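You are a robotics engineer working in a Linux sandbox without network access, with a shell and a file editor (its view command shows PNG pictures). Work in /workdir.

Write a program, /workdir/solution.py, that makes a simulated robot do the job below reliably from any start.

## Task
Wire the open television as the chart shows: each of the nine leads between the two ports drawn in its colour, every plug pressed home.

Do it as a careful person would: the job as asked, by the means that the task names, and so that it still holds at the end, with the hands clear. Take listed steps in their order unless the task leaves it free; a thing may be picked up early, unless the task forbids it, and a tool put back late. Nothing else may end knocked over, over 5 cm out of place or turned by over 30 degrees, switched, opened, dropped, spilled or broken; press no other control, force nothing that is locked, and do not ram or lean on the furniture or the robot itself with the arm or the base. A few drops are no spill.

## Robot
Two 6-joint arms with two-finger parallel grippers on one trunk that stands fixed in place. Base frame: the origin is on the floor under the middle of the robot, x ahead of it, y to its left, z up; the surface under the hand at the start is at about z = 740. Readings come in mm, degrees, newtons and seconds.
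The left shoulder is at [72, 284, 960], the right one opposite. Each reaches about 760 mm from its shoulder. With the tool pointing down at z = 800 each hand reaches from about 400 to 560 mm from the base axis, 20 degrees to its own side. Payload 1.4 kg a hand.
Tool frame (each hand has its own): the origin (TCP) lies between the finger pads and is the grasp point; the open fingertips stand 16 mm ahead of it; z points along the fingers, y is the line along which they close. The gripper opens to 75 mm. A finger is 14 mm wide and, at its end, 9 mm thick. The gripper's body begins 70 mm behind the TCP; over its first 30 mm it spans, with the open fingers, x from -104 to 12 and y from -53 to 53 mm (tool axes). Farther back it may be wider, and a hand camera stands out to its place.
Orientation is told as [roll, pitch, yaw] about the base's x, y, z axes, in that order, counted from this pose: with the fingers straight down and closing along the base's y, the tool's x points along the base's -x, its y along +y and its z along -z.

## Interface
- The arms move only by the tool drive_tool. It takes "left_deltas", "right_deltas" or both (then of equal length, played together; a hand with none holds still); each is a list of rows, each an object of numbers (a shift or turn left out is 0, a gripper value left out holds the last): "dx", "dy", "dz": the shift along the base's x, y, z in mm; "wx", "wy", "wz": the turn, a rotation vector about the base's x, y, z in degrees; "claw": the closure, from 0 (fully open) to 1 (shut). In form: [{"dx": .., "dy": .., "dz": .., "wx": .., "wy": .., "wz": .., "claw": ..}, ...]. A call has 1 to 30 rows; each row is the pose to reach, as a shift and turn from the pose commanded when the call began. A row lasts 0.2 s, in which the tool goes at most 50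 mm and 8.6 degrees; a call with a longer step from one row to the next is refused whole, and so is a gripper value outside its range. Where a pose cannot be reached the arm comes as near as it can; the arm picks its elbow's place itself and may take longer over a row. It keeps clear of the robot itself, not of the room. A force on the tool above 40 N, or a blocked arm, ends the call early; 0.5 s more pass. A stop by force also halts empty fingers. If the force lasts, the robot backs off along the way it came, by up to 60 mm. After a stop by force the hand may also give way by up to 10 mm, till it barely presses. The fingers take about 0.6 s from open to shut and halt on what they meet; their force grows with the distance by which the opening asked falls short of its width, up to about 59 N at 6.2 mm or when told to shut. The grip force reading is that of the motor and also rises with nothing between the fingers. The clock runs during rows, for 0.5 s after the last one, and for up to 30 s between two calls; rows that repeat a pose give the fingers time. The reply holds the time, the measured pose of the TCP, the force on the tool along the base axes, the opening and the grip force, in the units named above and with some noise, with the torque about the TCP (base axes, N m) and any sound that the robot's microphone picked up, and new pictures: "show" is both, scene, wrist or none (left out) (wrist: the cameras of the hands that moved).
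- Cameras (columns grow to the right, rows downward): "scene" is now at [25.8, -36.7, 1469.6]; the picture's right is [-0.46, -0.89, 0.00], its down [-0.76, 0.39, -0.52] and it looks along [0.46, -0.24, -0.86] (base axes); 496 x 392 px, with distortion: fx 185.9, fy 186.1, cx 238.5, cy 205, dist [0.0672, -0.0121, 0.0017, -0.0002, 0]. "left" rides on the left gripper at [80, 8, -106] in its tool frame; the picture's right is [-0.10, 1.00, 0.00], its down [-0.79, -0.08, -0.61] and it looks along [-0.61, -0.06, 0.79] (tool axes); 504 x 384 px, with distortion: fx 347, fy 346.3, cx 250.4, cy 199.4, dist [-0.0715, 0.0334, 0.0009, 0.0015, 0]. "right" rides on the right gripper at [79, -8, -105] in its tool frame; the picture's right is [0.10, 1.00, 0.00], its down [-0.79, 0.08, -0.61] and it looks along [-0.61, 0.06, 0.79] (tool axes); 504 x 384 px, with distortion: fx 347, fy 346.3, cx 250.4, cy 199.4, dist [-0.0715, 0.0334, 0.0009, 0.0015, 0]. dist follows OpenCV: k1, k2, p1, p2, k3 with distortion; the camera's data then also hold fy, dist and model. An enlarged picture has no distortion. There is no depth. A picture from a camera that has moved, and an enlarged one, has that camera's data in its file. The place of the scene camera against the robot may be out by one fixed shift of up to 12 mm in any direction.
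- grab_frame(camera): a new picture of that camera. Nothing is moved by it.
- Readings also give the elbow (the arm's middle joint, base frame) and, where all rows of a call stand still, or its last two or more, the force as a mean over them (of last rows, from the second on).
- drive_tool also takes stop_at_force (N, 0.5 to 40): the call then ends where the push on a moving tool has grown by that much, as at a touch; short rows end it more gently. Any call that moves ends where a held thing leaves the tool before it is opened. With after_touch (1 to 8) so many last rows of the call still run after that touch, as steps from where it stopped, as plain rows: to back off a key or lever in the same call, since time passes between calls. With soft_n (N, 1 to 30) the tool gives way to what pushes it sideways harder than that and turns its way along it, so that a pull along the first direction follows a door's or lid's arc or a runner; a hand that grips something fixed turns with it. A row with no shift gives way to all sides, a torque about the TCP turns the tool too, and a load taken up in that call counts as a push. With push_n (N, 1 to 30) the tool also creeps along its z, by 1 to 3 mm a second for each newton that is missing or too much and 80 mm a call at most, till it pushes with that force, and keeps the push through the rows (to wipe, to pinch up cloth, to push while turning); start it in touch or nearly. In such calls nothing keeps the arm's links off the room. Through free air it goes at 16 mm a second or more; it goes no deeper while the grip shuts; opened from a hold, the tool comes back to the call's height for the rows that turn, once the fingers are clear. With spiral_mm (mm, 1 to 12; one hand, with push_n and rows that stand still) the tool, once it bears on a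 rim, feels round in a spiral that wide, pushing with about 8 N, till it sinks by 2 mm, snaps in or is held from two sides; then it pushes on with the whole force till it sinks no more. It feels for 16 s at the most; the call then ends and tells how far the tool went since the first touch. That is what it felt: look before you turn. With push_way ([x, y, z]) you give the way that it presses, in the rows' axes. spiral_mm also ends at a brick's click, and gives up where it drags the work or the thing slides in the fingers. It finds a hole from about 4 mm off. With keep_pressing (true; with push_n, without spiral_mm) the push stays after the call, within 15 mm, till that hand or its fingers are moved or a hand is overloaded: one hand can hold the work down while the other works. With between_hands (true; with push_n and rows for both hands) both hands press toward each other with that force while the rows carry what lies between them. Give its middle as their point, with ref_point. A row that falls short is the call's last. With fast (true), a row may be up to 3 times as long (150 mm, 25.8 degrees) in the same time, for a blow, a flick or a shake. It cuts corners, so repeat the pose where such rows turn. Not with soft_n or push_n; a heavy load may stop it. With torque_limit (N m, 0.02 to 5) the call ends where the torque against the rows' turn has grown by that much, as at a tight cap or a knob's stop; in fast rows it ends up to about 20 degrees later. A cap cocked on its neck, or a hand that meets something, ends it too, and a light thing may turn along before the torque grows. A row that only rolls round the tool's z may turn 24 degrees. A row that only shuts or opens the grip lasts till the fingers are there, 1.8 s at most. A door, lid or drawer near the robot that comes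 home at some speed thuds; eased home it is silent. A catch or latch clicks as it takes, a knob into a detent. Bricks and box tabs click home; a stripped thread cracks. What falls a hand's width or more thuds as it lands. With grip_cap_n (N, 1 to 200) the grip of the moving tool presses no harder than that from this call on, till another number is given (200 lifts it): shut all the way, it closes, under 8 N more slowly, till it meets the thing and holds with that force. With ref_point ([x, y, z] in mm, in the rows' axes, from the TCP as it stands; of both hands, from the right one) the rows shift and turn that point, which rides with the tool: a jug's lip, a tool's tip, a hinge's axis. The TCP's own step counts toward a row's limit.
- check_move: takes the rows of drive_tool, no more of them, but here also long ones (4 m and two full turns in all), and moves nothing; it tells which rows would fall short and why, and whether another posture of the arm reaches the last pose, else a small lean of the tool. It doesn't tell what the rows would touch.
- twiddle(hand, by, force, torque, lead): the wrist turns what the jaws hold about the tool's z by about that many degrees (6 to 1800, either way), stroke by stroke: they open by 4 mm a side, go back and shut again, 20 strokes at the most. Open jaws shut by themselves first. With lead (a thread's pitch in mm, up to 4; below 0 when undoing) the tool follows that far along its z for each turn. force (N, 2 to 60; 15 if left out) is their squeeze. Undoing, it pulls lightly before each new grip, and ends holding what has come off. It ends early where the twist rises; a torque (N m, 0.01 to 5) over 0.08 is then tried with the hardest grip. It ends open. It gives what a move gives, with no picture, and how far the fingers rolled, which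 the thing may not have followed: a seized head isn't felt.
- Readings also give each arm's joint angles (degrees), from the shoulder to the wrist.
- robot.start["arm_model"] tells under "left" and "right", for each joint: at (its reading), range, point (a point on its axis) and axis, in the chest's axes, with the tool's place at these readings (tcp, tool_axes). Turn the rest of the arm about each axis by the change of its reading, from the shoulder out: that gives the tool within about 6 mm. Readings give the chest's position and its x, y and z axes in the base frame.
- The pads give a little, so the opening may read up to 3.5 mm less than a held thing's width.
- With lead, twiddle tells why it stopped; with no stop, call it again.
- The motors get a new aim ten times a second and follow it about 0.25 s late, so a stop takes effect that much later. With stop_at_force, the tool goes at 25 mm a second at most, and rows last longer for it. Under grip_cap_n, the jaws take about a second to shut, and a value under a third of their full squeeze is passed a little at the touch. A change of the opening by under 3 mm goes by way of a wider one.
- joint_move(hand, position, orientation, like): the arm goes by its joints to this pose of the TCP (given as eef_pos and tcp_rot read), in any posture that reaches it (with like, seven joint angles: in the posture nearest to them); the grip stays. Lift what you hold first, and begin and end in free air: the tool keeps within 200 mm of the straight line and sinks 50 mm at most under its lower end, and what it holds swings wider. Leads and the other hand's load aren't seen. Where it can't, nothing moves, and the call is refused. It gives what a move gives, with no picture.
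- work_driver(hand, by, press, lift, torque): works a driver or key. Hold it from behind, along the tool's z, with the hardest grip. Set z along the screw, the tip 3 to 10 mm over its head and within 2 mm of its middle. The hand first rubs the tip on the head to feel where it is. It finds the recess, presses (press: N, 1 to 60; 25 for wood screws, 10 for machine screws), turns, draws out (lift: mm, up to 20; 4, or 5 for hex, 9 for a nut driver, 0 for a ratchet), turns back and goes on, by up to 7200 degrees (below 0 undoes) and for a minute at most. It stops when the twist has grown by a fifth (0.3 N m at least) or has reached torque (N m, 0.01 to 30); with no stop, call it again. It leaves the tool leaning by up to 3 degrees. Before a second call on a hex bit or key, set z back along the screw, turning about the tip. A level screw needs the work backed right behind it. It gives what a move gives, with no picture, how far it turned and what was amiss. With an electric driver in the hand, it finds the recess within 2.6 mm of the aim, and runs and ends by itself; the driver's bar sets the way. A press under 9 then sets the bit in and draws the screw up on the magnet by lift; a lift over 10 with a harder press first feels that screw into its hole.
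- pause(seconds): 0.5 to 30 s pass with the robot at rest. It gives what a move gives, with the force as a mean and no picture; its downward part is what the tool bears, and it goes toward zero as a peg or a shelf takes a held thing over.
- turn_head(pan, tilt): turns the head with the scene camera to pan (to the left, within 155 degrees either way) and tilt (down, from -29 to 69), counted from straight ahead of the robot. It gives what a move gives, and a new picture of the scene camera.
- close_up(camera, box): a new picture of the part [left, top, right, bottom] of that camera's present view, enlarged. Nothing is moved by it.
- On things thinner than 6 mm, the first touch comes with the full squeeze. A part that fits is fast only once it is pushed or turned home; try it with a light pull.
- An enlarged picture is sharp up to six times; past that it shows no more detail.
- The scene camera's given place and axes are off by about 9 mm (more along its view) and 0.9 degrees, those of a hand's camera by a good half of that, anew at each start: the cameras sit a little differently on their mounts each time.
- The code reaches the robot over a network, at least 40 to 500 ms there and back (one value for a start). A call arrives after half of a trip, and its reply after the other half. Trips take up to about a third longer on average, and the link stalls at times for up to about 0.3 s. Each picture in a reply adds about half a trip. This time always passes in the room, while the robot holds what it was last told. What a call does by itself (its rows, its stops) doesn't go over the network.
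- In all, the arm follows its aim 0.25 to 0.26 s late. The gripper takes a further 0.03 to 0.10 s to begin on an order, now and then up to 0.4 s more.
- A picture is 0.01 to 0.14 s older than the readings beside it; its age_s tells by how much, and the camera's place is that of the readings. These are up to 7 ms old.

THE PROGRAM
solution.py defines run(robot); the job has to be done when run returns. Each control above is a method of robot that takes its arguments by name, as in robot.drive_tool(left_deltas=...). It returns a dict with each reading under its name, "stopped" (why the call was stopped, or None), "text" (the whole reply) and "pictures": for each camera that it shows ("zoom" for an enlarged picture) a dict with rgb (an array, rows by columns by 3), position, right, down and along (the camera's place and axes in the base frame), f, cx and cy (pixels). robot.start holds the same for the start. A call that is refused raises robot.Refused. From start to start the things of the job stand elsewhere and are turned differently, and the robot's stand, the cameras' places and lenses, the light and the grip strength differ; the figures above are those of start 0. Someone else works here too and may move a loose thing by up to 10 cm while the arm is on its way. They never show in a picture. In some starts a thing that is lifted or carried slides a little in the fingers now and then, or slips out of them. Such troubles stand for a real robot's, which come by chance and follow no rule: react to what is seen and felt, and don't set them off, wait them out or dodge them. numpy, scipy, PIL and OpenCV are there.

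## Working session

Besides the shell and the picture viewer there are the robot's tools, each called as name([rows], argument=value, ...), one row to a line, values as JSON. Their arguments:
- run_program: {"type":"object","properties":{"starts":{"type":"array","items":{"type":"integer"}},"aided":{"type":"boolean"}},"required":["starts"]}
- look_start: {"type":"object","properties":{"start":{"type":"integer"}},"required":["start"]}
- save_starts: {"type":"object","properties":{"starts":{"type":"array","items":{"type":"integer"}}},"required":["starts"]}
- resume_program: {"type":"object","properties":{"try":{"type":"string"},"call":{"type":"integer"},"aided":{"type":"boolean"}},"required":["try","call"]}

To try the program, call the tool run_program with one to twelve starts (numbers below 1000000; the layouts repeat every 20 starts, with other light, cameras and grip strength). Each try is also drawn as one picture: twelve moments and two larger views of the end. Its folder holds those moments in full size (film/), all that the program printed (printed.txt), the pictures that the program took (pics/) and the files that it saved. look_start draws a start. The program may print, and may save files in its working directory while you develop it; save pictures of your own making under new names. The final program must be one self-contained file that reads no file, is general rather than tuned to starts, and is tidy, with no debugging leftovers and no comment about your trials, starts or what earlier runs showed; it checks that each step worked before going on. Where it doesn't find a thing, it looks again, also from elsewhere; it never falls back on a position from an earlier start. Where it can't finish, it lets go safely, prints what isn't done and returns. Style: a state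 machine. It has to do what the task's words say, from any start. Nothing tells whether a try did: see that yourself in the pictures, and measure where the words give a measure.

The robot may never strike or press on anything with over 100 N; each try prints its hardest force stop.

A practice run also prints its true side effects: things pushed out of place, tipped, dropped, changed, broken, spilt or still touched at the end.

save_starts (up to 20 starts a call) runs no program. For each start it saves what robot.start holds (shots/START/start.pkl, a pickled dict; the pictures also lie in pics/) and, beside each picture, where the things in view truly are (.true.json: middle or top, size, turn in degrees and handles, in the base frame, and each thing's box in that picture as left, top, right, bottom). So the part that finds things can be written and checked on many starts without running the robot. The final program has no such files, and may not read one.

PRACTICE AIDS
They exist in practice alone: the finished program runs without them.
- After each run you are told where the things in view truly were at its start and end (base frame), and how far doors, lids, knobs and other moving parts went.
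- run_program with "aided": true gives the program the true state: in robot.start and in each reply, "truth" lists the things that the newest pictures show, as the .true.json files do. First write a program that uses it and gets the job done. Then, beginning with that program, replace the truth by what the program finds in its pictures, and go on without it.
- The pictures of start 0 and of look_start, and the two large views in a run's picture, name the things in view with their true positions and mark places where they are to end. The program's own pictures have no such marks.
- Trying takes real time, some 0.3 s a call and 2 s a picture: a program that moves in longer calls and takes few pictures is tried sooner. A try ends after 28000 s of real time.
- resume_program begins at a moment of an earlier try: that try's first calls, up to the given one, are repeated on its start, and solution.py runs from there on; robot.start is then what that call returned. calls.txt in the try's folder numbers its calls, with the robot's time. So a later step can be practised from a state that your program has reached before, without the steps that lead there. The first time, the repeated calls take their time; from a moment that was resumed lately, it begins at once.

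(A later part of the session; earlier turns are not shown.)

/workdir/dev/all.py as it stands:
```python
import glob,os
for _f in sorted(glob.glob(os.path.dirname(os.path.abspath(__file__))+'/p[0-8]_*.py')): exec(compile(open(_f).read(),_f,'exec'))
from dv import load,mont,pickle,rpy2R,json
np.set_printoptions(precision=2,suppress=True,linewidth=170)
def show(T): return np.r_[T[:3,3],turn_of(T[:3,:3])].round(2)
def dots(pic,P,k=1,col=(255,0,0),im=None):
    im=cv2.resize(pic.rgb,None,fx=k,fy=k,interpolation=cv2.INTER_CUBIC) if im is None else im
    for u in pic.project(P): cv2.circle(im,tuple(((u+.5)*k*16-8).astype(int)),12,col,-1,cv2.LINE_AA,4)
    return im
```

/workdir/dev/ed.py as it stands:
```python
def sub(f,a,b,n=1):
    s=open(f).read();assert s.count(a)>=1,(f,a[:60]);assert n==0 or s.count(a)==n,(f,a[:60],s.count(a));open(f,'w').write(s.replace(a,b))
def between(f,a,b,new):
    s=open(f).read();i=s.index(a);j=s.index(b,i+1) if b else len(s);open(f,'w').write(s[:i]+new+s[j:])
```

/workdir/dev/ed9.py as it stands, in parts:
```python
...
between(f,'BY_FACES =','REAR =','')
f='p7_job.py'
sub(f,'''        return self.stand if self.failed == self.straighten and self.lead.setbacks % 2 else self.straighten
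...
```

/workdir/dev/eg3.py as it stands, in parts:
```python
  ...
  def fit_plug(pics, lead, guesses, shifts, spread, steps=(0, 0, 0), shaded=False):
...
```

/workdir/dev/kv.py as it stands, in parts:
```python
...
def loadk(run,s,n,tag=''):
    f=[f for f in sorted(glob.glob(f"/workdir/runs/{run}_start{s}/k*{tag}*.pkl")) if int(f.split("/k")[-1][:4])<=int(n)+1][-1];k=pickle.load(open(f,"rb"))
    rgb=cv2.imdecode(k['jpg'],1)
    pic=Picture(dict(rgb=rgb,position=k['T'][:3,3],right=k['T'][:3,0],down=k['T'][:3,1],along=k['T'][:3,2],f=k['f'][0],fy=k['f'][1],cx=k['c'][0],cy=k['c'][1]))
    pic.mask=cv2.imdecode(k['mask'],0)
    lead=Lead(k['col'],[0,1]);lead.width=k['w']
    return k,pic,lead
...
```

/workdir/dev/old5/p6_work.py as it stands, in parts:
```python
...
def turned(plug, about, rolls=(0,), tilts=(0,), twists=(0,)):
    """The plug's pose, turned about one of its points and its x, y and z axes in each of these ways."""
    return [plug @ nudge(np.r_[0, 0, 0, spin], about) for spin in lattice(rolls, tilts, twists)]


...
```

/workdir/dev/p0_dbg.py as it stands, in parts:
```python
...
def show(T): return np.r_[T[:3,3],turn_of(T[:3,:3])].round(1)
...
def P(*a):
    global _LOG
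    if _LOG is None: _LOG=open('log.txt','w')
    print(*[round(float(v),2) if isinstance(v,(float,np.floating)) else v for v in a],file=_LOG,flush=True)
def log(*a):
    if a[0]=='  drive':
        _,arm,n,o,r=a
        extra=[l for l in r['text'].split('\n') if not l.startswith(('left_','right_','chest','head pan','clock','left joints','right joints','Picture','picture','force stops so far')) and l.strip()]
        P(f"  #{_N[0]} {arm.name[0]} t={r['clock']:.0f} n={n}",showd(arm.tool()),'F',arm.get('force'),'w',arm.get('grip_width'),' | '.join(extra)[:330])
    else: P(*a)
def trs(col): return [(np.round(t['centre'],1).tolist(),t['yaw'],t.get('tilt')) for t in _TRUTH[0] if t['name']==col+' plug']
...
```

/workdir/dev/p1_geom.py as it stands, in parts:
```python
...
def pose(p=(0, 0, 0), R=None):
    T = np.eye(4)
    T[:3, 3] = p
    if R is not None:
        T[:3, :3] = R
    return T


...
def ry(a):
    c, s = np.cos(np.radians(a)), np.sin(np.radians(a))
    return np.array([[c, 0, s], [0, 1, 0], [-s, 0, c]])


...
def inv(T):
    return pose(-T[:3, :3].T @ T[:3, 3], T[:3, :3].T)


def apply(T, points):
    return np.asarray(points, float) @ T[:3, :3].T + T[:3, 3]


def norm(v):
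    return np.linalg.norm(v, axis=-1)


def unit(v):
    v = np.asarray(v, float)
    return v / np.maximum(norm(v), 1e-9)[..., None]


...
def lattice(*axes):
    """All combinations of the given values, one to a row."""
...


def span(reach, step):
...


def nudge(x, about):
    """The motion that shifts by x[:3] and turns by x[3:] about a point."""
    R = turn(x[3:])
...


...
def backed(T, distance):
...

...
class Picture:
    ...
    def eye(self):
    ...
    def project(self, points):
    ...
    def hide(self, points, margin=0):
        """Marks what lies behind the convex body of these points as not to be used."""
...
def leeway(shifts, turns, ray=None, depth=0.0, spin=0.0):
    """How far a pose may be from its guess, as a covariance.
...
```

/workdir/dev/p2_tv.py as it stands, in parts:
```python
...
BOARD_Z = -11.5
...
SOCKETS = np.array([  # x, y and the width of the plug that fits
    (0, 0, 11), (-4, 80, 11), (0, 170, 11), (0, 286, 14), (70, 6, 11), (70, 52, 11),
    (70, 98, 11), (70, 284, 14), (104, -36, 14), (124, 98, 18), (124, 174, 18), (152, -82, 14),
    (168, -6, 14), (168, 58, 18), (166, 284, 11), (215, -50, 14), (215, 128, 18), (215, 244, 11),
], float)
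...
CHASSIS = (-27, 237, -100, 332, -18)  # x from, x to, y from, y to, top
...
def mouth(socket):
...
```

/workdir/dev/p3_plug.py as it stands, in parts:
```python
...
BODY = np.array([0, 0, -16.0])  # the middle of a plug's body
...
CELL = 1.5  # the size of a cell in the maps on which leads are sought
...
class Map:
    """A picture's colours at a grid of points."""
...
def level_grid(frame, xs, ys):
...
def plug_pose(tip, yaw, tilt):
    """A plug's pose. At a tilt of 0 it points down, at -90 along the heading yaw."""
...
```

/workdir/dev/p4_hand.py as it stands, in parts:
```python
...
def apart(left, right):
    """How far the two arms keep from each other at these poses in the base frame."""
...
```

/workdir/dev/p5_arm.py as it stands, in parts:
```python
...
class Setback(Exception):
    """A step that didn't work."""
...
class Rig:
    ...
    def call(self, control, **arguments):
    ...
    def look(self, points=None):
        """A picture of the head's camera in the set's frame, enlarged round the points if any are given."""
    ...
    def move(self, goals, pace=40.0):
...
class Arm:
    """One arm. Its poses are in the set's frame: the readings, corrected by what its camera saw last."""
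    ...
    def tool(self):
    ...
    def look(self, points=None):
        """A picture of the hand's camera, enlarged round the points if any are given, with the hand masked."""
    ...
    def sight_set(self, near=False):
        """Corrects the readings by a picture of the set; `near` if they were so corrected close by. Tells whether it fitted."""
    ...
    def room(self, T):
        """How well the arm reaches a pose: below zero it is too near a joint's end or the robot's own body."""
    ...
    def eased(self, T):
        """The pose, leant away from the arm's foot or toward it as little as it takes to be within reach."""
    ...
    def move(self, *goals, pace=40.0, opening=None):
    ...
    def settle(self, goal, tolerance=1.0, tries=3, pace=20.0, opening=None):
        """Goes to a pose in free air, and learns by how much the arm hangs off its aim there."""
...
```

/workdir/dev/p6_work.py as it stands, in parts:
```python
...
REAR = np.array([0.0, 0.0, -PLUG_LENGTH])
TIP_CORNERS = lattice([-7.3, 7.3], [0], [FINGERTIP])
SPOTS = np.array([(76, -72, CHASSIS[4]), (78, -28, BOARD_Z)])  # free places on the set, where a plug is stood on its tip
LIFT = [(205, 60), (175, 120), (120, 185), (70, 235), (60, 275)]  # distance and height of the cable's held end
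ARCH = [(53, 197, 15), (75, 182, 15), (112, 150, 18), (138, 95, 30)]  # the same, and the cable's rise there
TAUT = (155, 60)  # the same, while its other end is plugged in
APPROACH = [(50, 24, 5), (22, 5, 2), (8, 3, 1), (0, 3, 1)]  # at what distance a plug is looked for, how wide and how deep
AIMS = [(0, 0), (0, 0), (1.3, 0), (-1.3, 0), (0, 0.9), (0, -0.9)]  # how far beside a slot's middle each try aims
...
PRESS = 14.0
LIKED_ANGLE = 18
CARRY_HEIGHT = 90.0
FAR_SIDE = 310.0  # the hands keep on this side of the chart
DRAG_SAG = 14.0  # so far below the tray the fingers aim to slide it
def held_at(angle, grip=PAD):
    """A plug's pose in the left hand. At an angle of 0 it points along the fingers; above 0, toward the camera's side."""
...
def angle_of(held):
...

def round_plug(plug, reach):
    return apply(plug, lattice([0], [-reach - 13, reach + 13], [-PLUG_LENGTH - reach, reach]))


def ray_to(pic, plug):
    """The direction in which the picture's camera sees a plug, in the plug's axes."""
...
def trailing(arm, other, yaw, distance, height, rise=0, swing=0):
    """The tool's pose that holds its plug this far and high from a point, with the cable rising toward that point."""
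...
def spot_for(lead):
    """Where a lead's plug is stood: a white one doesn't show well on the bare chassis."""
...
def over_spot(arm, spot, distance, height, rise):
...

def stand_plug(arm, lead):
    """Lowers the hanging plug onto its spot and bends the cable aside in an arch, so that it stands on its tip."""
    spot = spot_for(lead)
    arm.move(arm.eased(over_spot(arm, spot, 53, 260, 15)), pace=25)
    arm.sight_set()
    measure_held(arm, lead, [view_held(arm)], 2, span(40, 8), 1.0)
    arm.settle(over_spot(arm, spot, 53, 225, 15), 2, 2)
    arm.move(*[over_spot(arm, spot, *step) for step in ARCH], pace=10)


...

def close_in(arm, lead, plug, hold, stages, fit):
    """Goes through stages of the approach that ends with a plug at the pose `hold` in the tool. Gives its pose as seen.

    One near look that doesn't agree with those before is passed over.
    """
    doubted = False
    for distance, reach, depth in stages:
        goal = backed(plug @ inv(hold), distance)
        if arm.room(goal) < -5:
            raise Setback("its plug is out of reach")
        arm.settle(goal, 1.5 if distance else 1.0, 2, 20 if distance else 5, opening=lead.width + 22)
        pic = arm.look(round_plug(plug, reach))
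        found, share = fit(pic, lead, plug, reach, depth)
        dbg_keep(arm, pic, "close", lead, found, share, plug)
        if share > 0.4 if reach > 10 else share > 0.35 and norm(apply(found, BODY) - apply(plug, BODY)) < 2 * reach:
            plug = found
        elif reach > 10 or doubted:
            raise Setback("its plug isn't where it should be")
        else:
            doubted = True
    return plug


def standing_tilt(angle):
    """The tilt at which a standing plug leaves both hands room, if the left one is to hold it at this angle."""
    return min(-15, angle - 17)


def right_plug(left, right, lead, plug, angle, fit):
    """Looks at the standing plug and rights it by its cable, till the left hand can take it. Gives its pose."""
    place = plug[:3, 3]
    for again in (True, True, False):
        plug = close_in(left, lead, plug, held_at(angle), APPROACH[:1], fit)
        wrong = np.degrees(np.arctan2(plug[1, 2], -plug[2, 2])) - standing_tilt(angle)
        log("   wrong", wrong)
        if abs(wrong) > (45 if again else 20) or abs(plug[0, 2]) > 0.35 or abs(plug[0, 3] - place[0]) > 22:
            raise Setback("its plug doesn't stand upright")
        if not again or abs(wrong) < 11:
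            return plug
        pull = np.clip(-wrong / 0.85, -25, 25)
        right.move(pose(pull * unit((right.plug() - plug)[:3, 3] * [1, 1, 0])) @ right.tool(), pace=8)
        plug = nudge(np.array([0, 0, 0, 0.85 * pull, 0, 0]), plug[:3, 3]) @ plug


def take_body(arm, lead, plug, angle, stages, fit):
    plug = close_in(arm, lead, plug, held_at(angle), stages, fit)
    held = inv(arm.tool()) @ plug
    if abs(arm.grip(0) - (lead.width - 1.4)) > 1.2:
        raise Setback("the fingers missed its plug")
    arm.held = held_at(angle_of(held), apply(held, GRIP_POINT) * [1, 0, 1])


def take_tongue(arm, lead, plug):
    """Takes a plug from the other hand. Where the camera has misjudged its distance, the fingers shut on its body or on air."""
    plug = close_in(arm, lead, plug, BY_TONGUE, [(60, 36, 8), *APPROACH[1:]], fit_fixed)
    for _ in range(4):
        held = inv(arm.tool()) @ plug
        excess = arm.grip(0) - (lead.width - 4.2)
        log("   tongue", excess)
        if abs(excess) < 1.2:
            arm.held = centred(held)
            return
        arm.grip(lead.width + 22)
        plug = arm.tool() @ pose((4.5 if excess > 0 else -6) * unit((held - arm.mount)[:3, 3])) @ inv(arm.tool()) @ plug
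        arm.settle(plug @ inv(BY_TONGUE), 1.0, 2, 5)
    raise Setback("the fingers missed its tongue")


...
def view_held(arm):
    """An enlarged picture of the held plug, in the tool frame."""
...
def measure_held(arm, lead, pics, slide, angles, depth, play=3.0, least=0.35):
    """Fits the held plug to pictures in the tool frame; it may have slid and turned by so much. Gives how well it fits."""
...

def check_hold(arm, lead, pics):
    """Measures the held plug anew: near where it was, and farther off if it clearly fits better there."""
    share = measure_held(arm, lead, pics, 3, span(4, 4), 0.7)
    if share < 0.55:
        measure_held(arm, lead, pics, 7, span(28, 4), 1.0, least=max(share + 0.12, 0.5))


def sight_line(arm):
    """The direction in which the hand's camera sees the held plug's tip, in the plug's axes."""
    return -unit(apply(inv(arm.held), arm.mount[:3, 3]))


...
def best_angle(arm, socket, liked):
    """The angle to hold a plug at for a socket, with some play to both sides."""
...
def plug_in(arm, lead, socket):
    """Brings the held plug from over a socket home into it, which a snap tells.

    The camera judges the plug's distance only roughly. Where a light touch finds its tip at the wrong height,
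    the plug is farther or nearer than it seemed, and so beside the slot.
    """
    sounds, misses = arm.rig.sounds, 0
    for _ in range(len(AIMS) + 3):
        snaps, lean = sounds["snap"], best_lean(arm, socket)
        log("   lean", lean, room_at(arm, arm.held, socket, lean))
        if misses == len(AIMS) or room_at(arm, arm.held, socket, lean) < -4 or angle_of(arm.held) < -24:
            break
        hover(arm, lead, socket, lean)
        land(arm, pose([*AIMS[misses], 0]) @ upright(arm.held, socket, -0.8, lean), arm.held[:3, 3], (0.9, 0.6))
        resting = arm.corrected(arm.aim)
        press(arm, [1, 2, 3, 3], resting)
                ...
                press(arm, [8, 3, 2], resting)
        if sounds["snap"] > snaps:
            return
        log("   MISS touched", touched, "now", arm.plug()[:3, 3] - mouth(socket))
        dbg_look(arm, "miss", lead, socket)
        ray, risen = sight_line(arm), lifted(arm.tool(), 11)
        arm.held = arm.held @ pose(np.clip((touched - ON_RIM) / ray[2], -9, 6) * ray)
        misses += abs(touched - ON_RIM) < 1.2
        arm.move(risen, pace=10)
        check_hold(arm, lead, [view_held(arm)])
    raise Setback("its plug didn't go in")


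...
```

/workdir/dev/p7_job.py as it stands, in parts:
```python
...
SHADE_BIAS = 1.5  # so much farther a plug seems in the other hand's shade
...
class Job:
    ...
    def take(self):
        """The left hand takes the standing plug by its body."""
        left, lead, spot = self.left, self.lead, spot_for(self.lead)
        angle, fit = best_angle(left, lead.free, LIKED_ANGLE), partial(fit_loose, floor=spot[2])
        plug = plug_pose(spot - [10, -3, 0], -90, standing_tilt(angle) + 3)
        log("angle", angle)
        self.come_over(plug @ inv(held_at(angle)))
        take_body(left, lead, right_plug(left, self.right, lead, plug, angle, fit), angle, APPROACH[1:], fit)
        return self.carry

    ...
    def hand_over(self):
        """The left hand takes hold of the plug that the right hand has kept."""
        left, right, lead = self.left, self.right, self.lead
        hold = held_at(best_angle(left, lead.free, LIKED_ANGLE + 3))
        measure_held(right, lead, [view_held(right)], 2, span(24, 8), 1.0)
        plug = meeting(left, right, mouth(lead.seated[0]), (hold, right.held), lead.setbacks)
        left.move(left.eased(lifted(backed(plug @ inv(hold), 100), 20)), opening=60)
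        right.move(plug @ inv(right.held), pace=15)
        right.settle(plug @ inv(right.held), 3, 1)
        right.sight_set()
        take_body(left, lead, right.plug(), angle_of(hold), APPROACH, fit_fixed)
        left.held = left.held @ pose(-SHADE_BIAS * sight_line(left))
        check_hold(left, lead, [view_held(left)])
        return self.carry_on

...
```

View /workdir/dev/a.png

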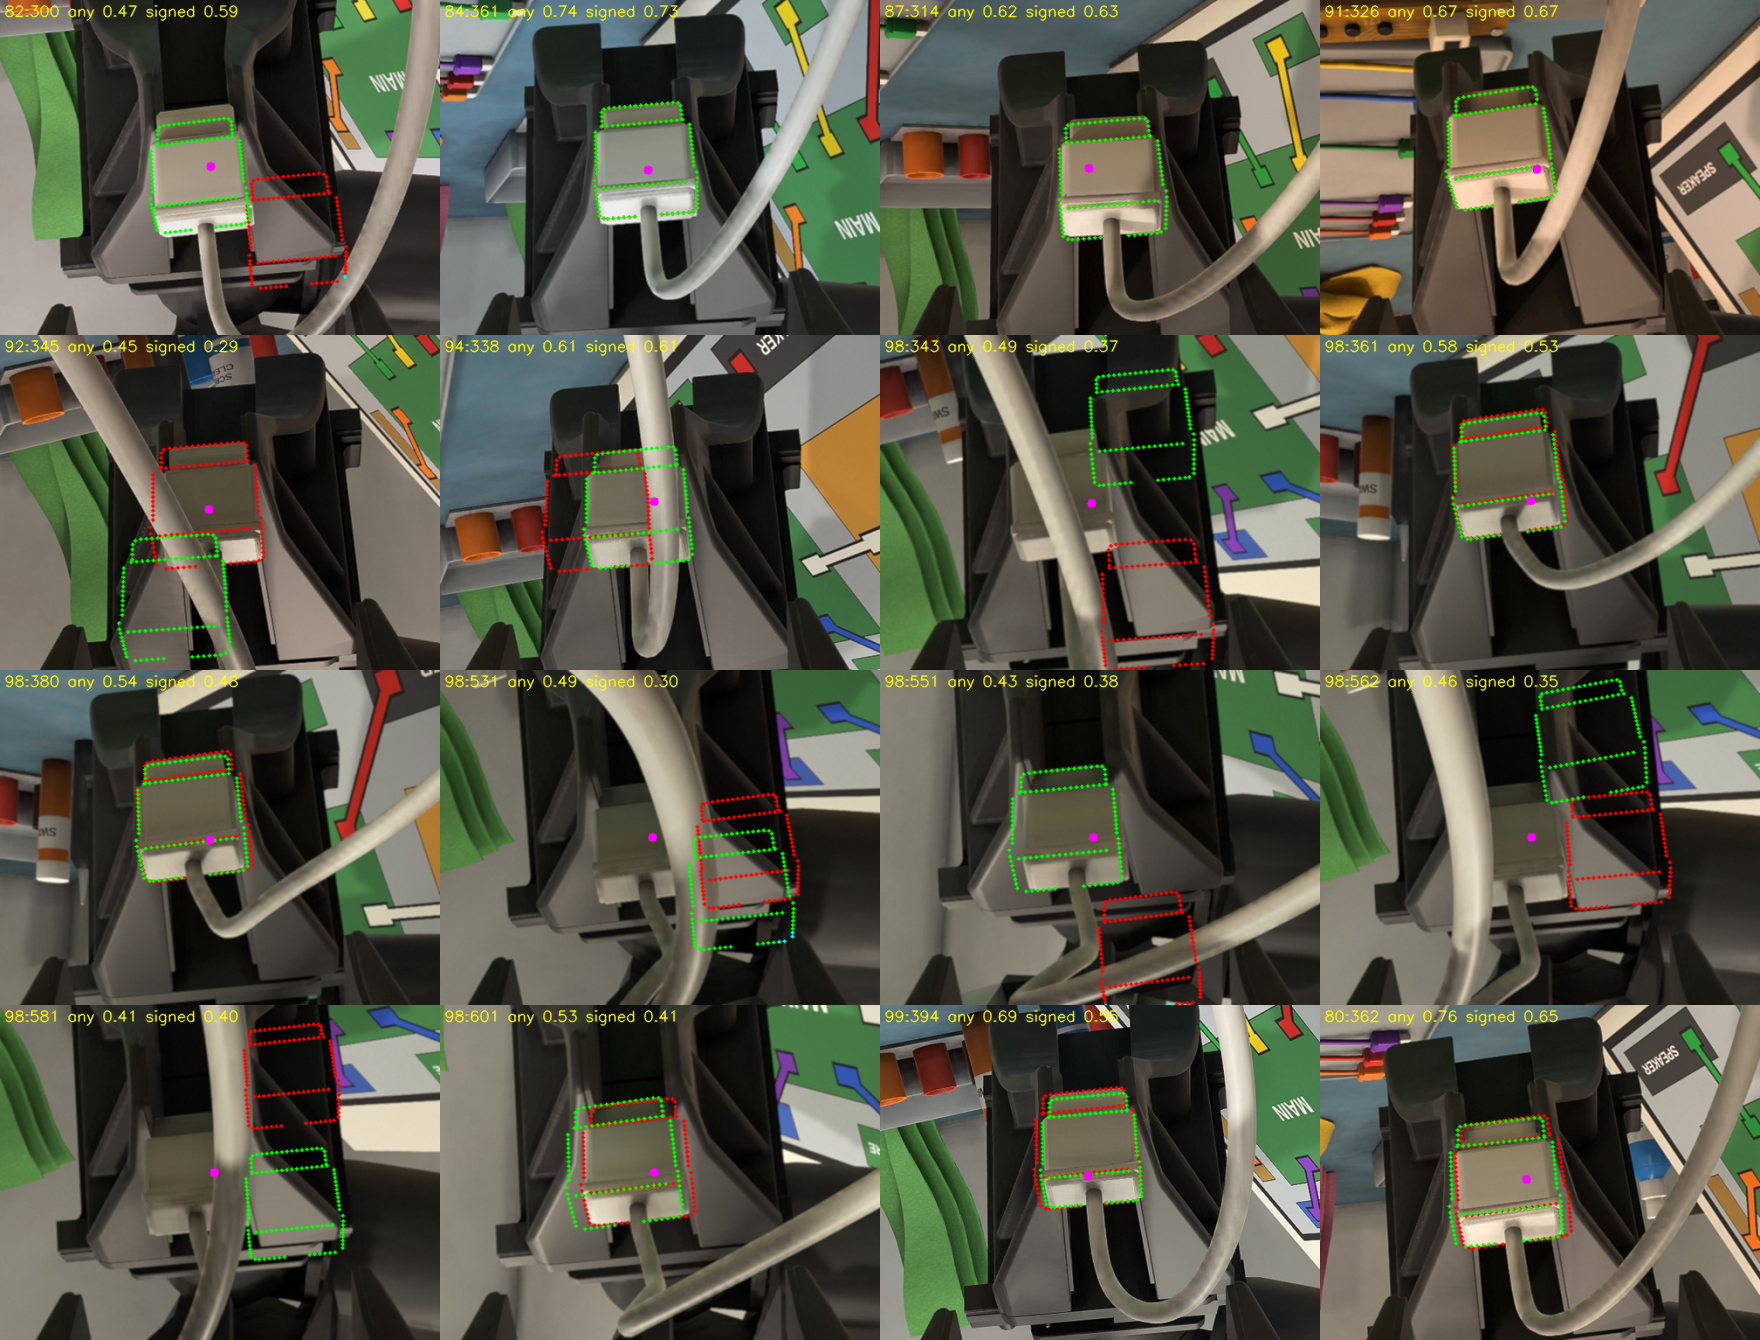

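```bash
cd /workdir/dev; cat > rm.py <<'E'
from kv import *
import re
class FA:
    def __init__(s,name,base): s.name=name;s.shift=np.zeros(3);s.tilt=np.eye(3);s.rig=type('R',(),dict(base=base))
    as_read=Arm.as_read;room=Arm.room
for s in (80,82,84,87,89,98,99):
    k=loadk('056',s,400,'close')[0];L=FA('left',k['base']);R=FA('right',k['base']);R.held=pose([1,0,12],ry(-92))
    rt=max((trailing(R,np.array([76,-72,-18.]),yaw,138,95,30) for yaw in range(-90,-40,5)),key=lambda T:min(R.room(T),2))
    print(s,show(inv(k['base']))[[0,1,5]],[best_angle(L,q,18) for q in (14,3,10,13,2,12,1,8,0)])
    for lean in (0,8,16,24,32):
        T=plug_pose([70,-60,-18],-90,18-lean)@inv(held_at(18))
        print('   lean',lean,'room',round(L.room(T),1),round(L.room(backed(T,50)),1),'apart',round(apart(L.as_read(T),R.as_read(rt))),end=';')
    print()
E
python rm.py
```

```text
Traceback (most recent call last):
  File "/workdir/dev/rm.py", line 9, in <module>
    print(s,show(inv(k['base']))[[0,1,5]],[best_angle(L,q,18) for q in (14,3,10,13,2,12,1,8,0)])
                                           ~~~~~~~~~~^^^^^^^^
  File "/workdir/dev/p6_work.py", line 288, in best_angle
    return max(range(-15, 46, 3), key=worth)
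  File "/workdir/dev/p6_work.py", line 286, in worth
    return min(3, *(room_at(arm, held_at(angle + play), socket) for play in (-5, 5))) - abs(angle - liked) / 15
           ~~~^^^^^^^^^^^^^^^^^^^^^^^^^^^^^^^^^^^^^^^^^^^^^^^^^^^^^^^^^^^^^^^^^^^^^^^
  File "/workdir/dev/p6_work.py", line 286, in <genexpr>
    return min(3, *(room_at(arm, held_at(angle + play), socket) for play in (-5, 5))) - abs(angle - liked) / 15
                    ~~~~~~~^^^^^^^^^^^^^^^^^^^^^^^^^^^^^^^^^^^^
  File "/workdir/dev/p6_work.py", line 269, in room_at
    return min(map(arm.room, [upright(held, socket, 18, lean), seated, arm.pressing(seated, held[:3, 3], PRESS)]))
                                                                       ^^^^^^^^^^^^
AttributeError: 'FA' object has no attribute 'pressing'
```

```bash
cd /workdir/dev; sed -i 's/as_read=Arm.as_read;room=Arm.room/as_read=Arm.as_read;room=Arm.room;pressing=Arm.pressing;corrected=Arm.corrected/' rm.py; python rm.py
```

```text
80 [266.55 -20.84   1.33] [18, 0, 18, 18, 6, 18, 0, 18, -3]
   lean 0 room 17.0 7.1 apart 50;   lean 8 room 32.2 24.8 apart 67;   lean 16 room 45.3 38.6 apart 78;   lean 24 room 49.4 50.3 apart 91;   lean 32 room 49.3 49.6 apart 106;
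82 [307.56 -21.7    4.66] [18, 3, 18, 18, 3, 18, 3, 18, 3]
   lean 0 room 1.5 -94.0 apart 50;   lean 8 room 27.4 20.3 apart 67;   lean 16 room 41.8 35.8 apart 78;   lean 24 room 54.8 49.1 apart 91;   lean 32 room 63.1 61.8 apart 106;
84 [225.7  -36.45   0.85] [18, -9, 18, 18, 9, 18, 9, 12, 3]
   lean 0 room 16.5 6.4 apart 50;   lean 8 room 29.4 24.2 apart 67;   lean 16 room 29.3 33.7 apart 78;   lean 24 room 29.2 32.7 apart 91;   lean 32 room 29.2 31.3 apart 106;
87 [239.89 -51.47   9.33] [18, -9, 18, 18, 0, 18, 6, 18, 6]
   lean 0 room 2.7 -94.0 apart 50;   lean 8 room 25.0 16.9 apart 67;   lean 16 room 40.0 33.6 apart 78;   lean 24 room 39.2 42.6 apart 91;   lean 32 room 38.5 40.1 apart 106;
89 [214.53 -13.67   1.03] [18, -15, 12, 18, 3, 18, -3, 6, -9]
   lean 0 room 23.5 19.5 apart 50;   lean 8 room 23.4 25.9 apart 67;   lean 16 room 23.3 25.3 apart 78;   lean 24 room 23.2 24.4 apart 91;   lean 32 room 23.2 23.4 apart 106;
98 [233.01  35.68   4.01] [18, -15, 15, 18, 3, 18, 6, 15, 3]
   lean 0 room 33.0 24.3 apart 50;   lean 8 room 34.5 36.1 apart 67;   lean 16 room 34.2 36.5 apart 78;   lean 24 room 33.8 35.2 apart 91;   lean 32 room 33.5 33.8 apart 106;
99 [238.22  36.67   2.42] [18, -12, 18, 18, 6, 18, 3, 15, -3]
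   lean 0 room 33.8 25.2 apart 50;   lean 8 room 36.1 36.9 apart 67;   lean 16 room 35.9 37.4 apart 78;   lean 24 room 35.7 36.4 apart 91;   lean 32 room 35.5 35.4 apart 106;
```

```bash
cd /workdir/dev; mkdir -p old9; cp p[0-8]_*.py old9/; cat ed.py; cat > ed1.py <<'E'
from ed import *
f='p6_work.py'
sub(f,'''SPOTS = np.array([(76, -72, CHASSIS[4]), (78, -28, BOARD_Z)])  # free places on the set, where a plug is stood on its tip''',
'''SPOTS = np.array([(70, -72, CHASSIS[4]), (70, -28, BOARD_Z)])  # where a plug is stood on its tip, with a stop close behind it''')
sub(f,'''ARCH = [(53, 197, 15), (75, 182, 15), (112, 150, 18), (138, 95, 30)]  # the same, and the cable's rise there
''','''ARCH = [(53, 197, 15), (75, 182, 15), (112, 150, 18), (138, 95, 30)]  # the same, and the cable's rise there
HANGING = 180.0  # so far below a held plug the lead's other plug hangs
''')
sub(f,'APPROACH = [(50, 24, 5), (22, 5, 2), (8, 3, 1), (0, 3, 1)]','APPROACH = [(50, 24, 15), (22, 5, 10), (8, 3, 0), (0, 3, 0)]')
sub(f,'''def round_plug(''','''def tilt_of(plug):
    """By how much a standing plug is turned about the set's x axis."""
    return np.degrees(np.arctan2(plug[1, 2], -plug[2, 2]))


def round_plug(''')
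between(f,'def stand_plug(','def close_in(','''def wait_still(arm):
    """Waits till a hanging lead has stopped swinging. Gives a picture of it."""
    pic = arm.look()
    for _ in range(25):
        arm.rig.call("pause", seconds=0.5)
        before, pic = pic, arm.look()
        moved = (abs(pic.rgb.astype(int) - before.rgb).max(-1) > 40).sum()
        log("   moved", moved)
        if moved < 120:
            break
    return pic


def hanging_offset(arm, lead, spot):
    """How far along x from a spot the hanging plug comes to rest, or 0 if it doesn't show."""
    pic, xs = wait_still(arm), span(54, CELL)
    if lead.colour == "white":
        for socket in range(len(SOCKETS)):
            pic.hide(mouth(socket) + lattice([-8, 8], [-11, 11], [BOARD_Z, 0]))
    grid = level_grid(pose([*spot[:2], arm.plug()[2, 3] - HANGING]), xs, span(36, CELL))
    like = cv2.blur(Map(pic, grid).like(lead.colour, 1), (7, 7))
    best = like > like.max() - 0.05
    dbg_map(arm, pic, lead, grid, like)
    return np.median(xs[best.nonzero()[0]]) if like.max() > 0.6 else 0.0


def stand_plug(arm, lead):
    """Lowers the hanging plug onto its spot and bends the cable aside in an arch, so that it stands on its tip."""
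    spot, aside = spot_for(lead), np.array([8.0, 0, 0])
    arm.move(arm.eased(over_spot(arm, spot + aside, 53, 260, 28)), pace=20)
    wait_still(arm)
    arm.sight_set()
    measure_held(arm, lead, [view_held(arm)], 2, span(40, 8), 1.0)
    arm.settle(over_spot(arm, spot + aside, 53, 235, 28), 2, 1, 10)
    aside[0] -= np.clip(hanging_offset(arm, lead, spot), -30, 30)
    log("   aside", aside[0])
    arm.settle(over_spot(arm, spot + aside, 53, 220, 15), 2, 2, 5)
    wait_still(arm)
    arm.move(*[over_spot(arm, spot + share * aside, *step) for share, step in zip((1, 1, 0.8, 0.6), ARCH)], pace=10)


def fit_standing(holder, pic, lead, plug, reach, depth):
    """Fits a plug that stands on its tip, within a reach of the pose given. Its depth follows from the floor.

    The camera tells its tilt only roughly, so that is kept near the one that goes with the span of the cable's arch.
    """
    def on_floor(T):
        ray = T[:3, 3] - pic.eye
        return pose(ray * (spot_for(lead)[2] + 0.3 - T[2, 3]) / ray[2]) @ T

    def arched(T, play):
        due = 0.46 * norm((apply(holder.plug(), REAR) - apply(T, BODY))[:2]) - 76
        excess = tilt_of(T) - np.clip(tilt_of(T), due - play, due + play)
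        return on_floor(nudge(np.array([0, 0, 0, -excess, 0, 0]), apply(T, BODY)) @ T)

    if reach > 10:
        guesses, tilt = turned(arched(plug, 0), np.zeros(3), span(10, 10), span(10, 10), span(30, 15)), 4
    else:
        guesses, tilt = turned(plug, np.zeros(3), twists=span(12, 12)), 0
    spread = leeway((6, 6, 6), (4, max(tilt, 1.5), 6), ray_to(pic, plug), 1.0)
    found, share = fit_plug([pic], lead, guesses, level_shifts(reach), spread, (4, tilt, 6))
    return arched(on_floor(found), 7), share


def level_shifts(reach):
    return lattice(span(reach, reach / 13), span(reach, reach / 13), [0])


def fit_fixed(pic, lead, plug, reach, depth):
    """Fits a plug that is held turned in a known way, within a reach and a depth of the pose given.

    A fit far to the side has to be clearly better than the best one nearby.
    """
    ray = ray_to(pic, plug)
    guesses = [plug @ pose(distance * ray) for distance in span(depth, 5)]
    spread = leeway((6, 6, 6), (0.5, 0.5, 0.5), ray, 3 if depth else 1, 4)
    fits = [fit_plug([pic], lead, guesses, level_shifts(r) @ pic.T[:3, :3].T, spread, shaded=True) for r in sorted({min(reach, 10), reach})]
    return fits[-1] if fits[-1][1] > fits[0][1] + 0.1 else fits[0]


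''')
sub(f,'norm(apply(found, BODY) - apply(plug, BODY)) < 2 * reach:','norm(apply(found, BODY) - apply(plug, BODY)) < 2 * reach + depth:')
between(f,'def standing_tilt(','def take_body(','''def right_plug(left, right, lead, plug, angle, fit):
    """Looks at the standing plug and rights it by its cable, till the left hand can take it at an angle. Gives its pose."""
    place, most = plug[:3, 3], angle - LEAST_LEAN
    for again in (True, True, False):
        plug = close_in(left, lead, plug, held_at(angle), APPROACH[:1], fit)
        wrong = tilt_of(plug) - np.clip(tilt_of(plug), min(most, -20), most)
        log("   wrong", wrong)
        if abs(wrong) > (45 if again else 20) or abs(plug[0, 2]) > 0.35 or abs(plug[0, 3] - place[0]) > 22:
            raise Setback("its plug doesn't stand upright")
        if not again or abs(wrong) < 10:
            return plug
        pull = np.clip(-wrong / 0.85, -25, 25)
        right.move(pose(pull * unit((right.plug() - plug)[:3, 3] * [1, 1, 0])) @ right.tool(), pace=8)
        plug = nudge(np.array([0, 0, 0, 0.85 * pull, 0, 0]), plug[:3, 3]) @ plug


''')
sub(f,'LIKED_ANGLE = 18\n','LIKED_ANGLE = 18\nLEAST_LEAN = 17  # so far the left hand should lean away from the right one when it takes a standing plug\n')
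sub(f,'[(60, 36, 8), *APPROACH[1:]]','[(60, 36, 15), *APPROACH[1:]]')
between(f,'def check_hold(','def sight_line(','''def check_hold(arm, lead, pics, enough=0.55):
    """Measures the held plug anew: near where it was and, unless that fits well enough, farther off if it fits clearly better."""
    share = measure_held(arm, lead, pics, 3, span(4, 4), 0.7)
    if share < enough:
        measure_held(arm, lead, pics, 7, span(35, 5), 1.0, least=max(share + 0.1, 0.5))


''')
sub(f,'for _ in range(len(AIMS) + 3):','for tries in range(len(AIMS) + 3):')
sub(f,'''        arm.move(risen, pace=10)
        check_hold(arm, lead, [view_held(arm)])''','''        arm.move(risen, pace=10)
        check_hold(arm, lead, [view_held(arm)], 0.8 if tries else 0.55)''')
f='p7_job.py'
sub(f,'''partial(fit_loose, floor=spot[2])
        plug = plug_pose(spot - [10, -3, 0], -90, standing_tilt(angle) + 3)''','''partial(fit_standing, self.right)
        plug = plug_pose(spot + [0, 6, 0], -90, min(angle - LEAST_LEAN, -10))''')
sub(f,'''        right.sight_set()
        take_body(left, lead, right.plug(), angle_of(hold), APPROACH, fit_fixed)
        left.held = left.held @ pose(-SHADE_BIAS * sight_line(left))
        check_hold(left, lead, [view_held(left)])
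''','''        right.sight_set()
        measure_held(right, lead, [view_held(right)], 2, span(16, 8), 1.0)
        take_body(left, lead, right.plug(), angle_of(hold), APPROACH, fit_fixed)
        left.held = left.held @ pose(-SHADE_BIAS * sight_line(left))
''')
E
python ed1.py; cat >> p0_dbg.py <<'E'
def dbg_map(arm,pic,lead,grid,like):
    import cv2
    at=np.unravel_index(like.argmax(),like.shape);im=pic.rgb.copy();P('  hanging',_N[0],grid[at],like.max(),trs(lead.colour))
    for p in (grid[at],grid[0,0],grid[0,-1],grid[-1,0],grid[-1,-1]): cv2.circle(im,tuple(pic.project(p).astype(int).tolist()),7,(255,0,255),1)
    cv2.imwrite(f'h{_N[0]:04d}.jpg',im[:260,60:440,::-1])
E
grep -n "fit_loose\|standing_tilt" p*.py; cat old8/p7_job.py | sed -n '/def unplug/,/def give(/p'
```

```text
def sub(f,a,b,n=1):
    s=open(f).read();assert s.count(a)>=1,(f,a[:60]);assert n==0 or s.count(a)==n,(f,a[:60],s.count(a));open(f,'w').write(s.replace(a,b))
def between(f,a,b,new):
    s=open(f).read();i=s.index(a);j=s.index(b,i+1) if b else len(s);open(f,'w').write(s[:i]+new+s[j:])
    def unplug(self):
        """Pulls out the one seated plug of a lead whose other plug has come loose, to begin anew."""
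        arm, lead, pops = self.left, self.lead, self.rig.sounds["pop"]
        socket = lead.seated[0]
        angle = best_angle(arm, socket, LIKED_ANGLE)
        self.come_over(upright(held_at(angle), socket, -TONGUE))
        take_body(arm, lead, seated_plug(socket), angle, APPROACH[1:], partial(fit_loose, floor=-TONGUE - 0.8))
        lead.seated.clear()
        arm.move(lifted(arm.tool(), 40), pace=4)
        self.pops += self.rig.sounds["pop"] - pops
        return self.give

    def give(self):
```

```bash
cd /workdir/dev; ls; cat mk.sh; wc -l p*.py; cat e37.py; cat e36.py
```

```text
a.png
all.py
ap.py
b.png
ba0.pkl
ba0.py
ba1.pkl
ba1.py
boxes.py
boxes.txt
c1.py
c2.py
cal.py
clut.py
dm.py
dry.py
dv.py
e1.py
e10.py
e11.py
e12.py
e13.py
e14.py
e15.py
e16.py
e17.py
e18.py
e19.py
e2.py
e20.py
e21.py
e22.py
e22lib.py
e23.py
e24.py
e25.py
e26.py
e27.py
e28.py
e29.py
e3.py
e30.py
e31.py
e32.py
e33.py
e34.py
e35.py
e36.py
e37.py
e38.py
e4.py
e5.py
e6.py
e7.py
e8.py
e9.py
ecommon.py
ed.py
ed1.py
ed8.py
ed9.py
eg.py
eg2.py
eg3.py
eh.py
eh2.py
el2.py
elas.py
etools.py
ev.py
ev2.py
ev3.out
ev3.py
ev3_0.pkl
ev3_1.pkl
fake.py
ff.py
fill.py
fing.py
fing2.py
fitrect.py
g.py
g1.py
hd.py
held.py
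held2.py
ho.py
ho2.py
hplan.py
hv.py
kin0.py
kv.py
lay.py
layouts.pkl
lg.sh
lib.py
lp.py
m.py
m0.png
m12.png
m18.png
m6.png
mk.sh
mont.py
ms.py
ms2.py
mt.py
mv.py
np3.py
old1
old2
old3
old4
old5
old6
old7
old8
old9
old_p3.py
ortho.py
ov.py
p0_dbg.py
p1_geom.py
p2_tv.py
p3_plug.py
p4_hand.py
p5_arm.py
p6_work.py
p7_job.py
p8_dbg.py
pd.py
plate.pkl
plate.py
plate2.py
plot.py
pops.py
q1.py
q2.py
q3.py
q4.py
q5.py
r1.py
r2.py
r3.py
r4.py
reach.py
reach2.py
reg.pkl
reg.py
rm.py
s1.py
s2.py
seg.sh
sets040.pkl
sg.py
sh.py
shape.py
sm.py
st.py
sw.py
t.py
t1.py
t2.py
t3.py
t4.py
t5.py
t6.py
t7.py
t8.py
tk.py
tk2.py
top.py
v.sh
w1.py
w2.py
w3.py
w3_0_o.pkl
w3_0_w.pkl
w3_fy_w.pkl
w3_fyc_w.pkl
w3_y_o.pkl
w3_yc_w.pkl
x1.py
x2.py
x3.py
x4.py
x5.py
zv.py
#!/bin/bash
cd /workdir/dev; cat p[0-8]_*.py "$@" > ../solution.py; python -c "import ast;ast.parse(open('../solution.py').read())"
   60 p0_dbg.py
  276 p1_geom.py
  138 p2_tv.py
  262 p3_plug.py
  107 p4_hand.py
  259 p5_arm.py
  502 p6_work.py
  349 p7_job.py
    6 p8_dbg.py
   31 pd.py
   16 plate.py
   18 plate2.py
   12 plot.py
   16 pops.py
 2052 total

_call2=Rig.call
def call2(self,control,**k):
    if self.reply['clock']>2700: print('time cap');raise KeyboardInterrupt
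    return _call2(self,control,**k)
Rig.call=call2
def run(robot):
    try: Job(robot).run()
    except KeyboardInterrupt: pass

def ONLY(seed):
    return [('pink',),('orange',),('white',),('red',),('blue',),('purple',),('yellow',),('orange',),('purple',)][seed//3%9]
_call2=Rig.call
def call2(self,control,**k):
    if self.reply['clock']>640: print('time cap');raise KeyboardInterrupt
    return _call2(self,control,**k)
Rig.call=call2
def run(robot):
    try: Job(robot).run()
    except KeyboardInterrupt: pass
_let_go=let_go;_DONE=set()
def let_go(arm):
    if not arm.rig.right.holds() and 'pop' not in _DONE:
        _DONE.add('pop');P('TEST pop');arm.move(lifted(arm.tool(),15),lifted(arm.tool(),35),pace=5);arm.move(pose([25,-15,-10])@arm.tool(),pace=8)
    _let_go(arm)
```

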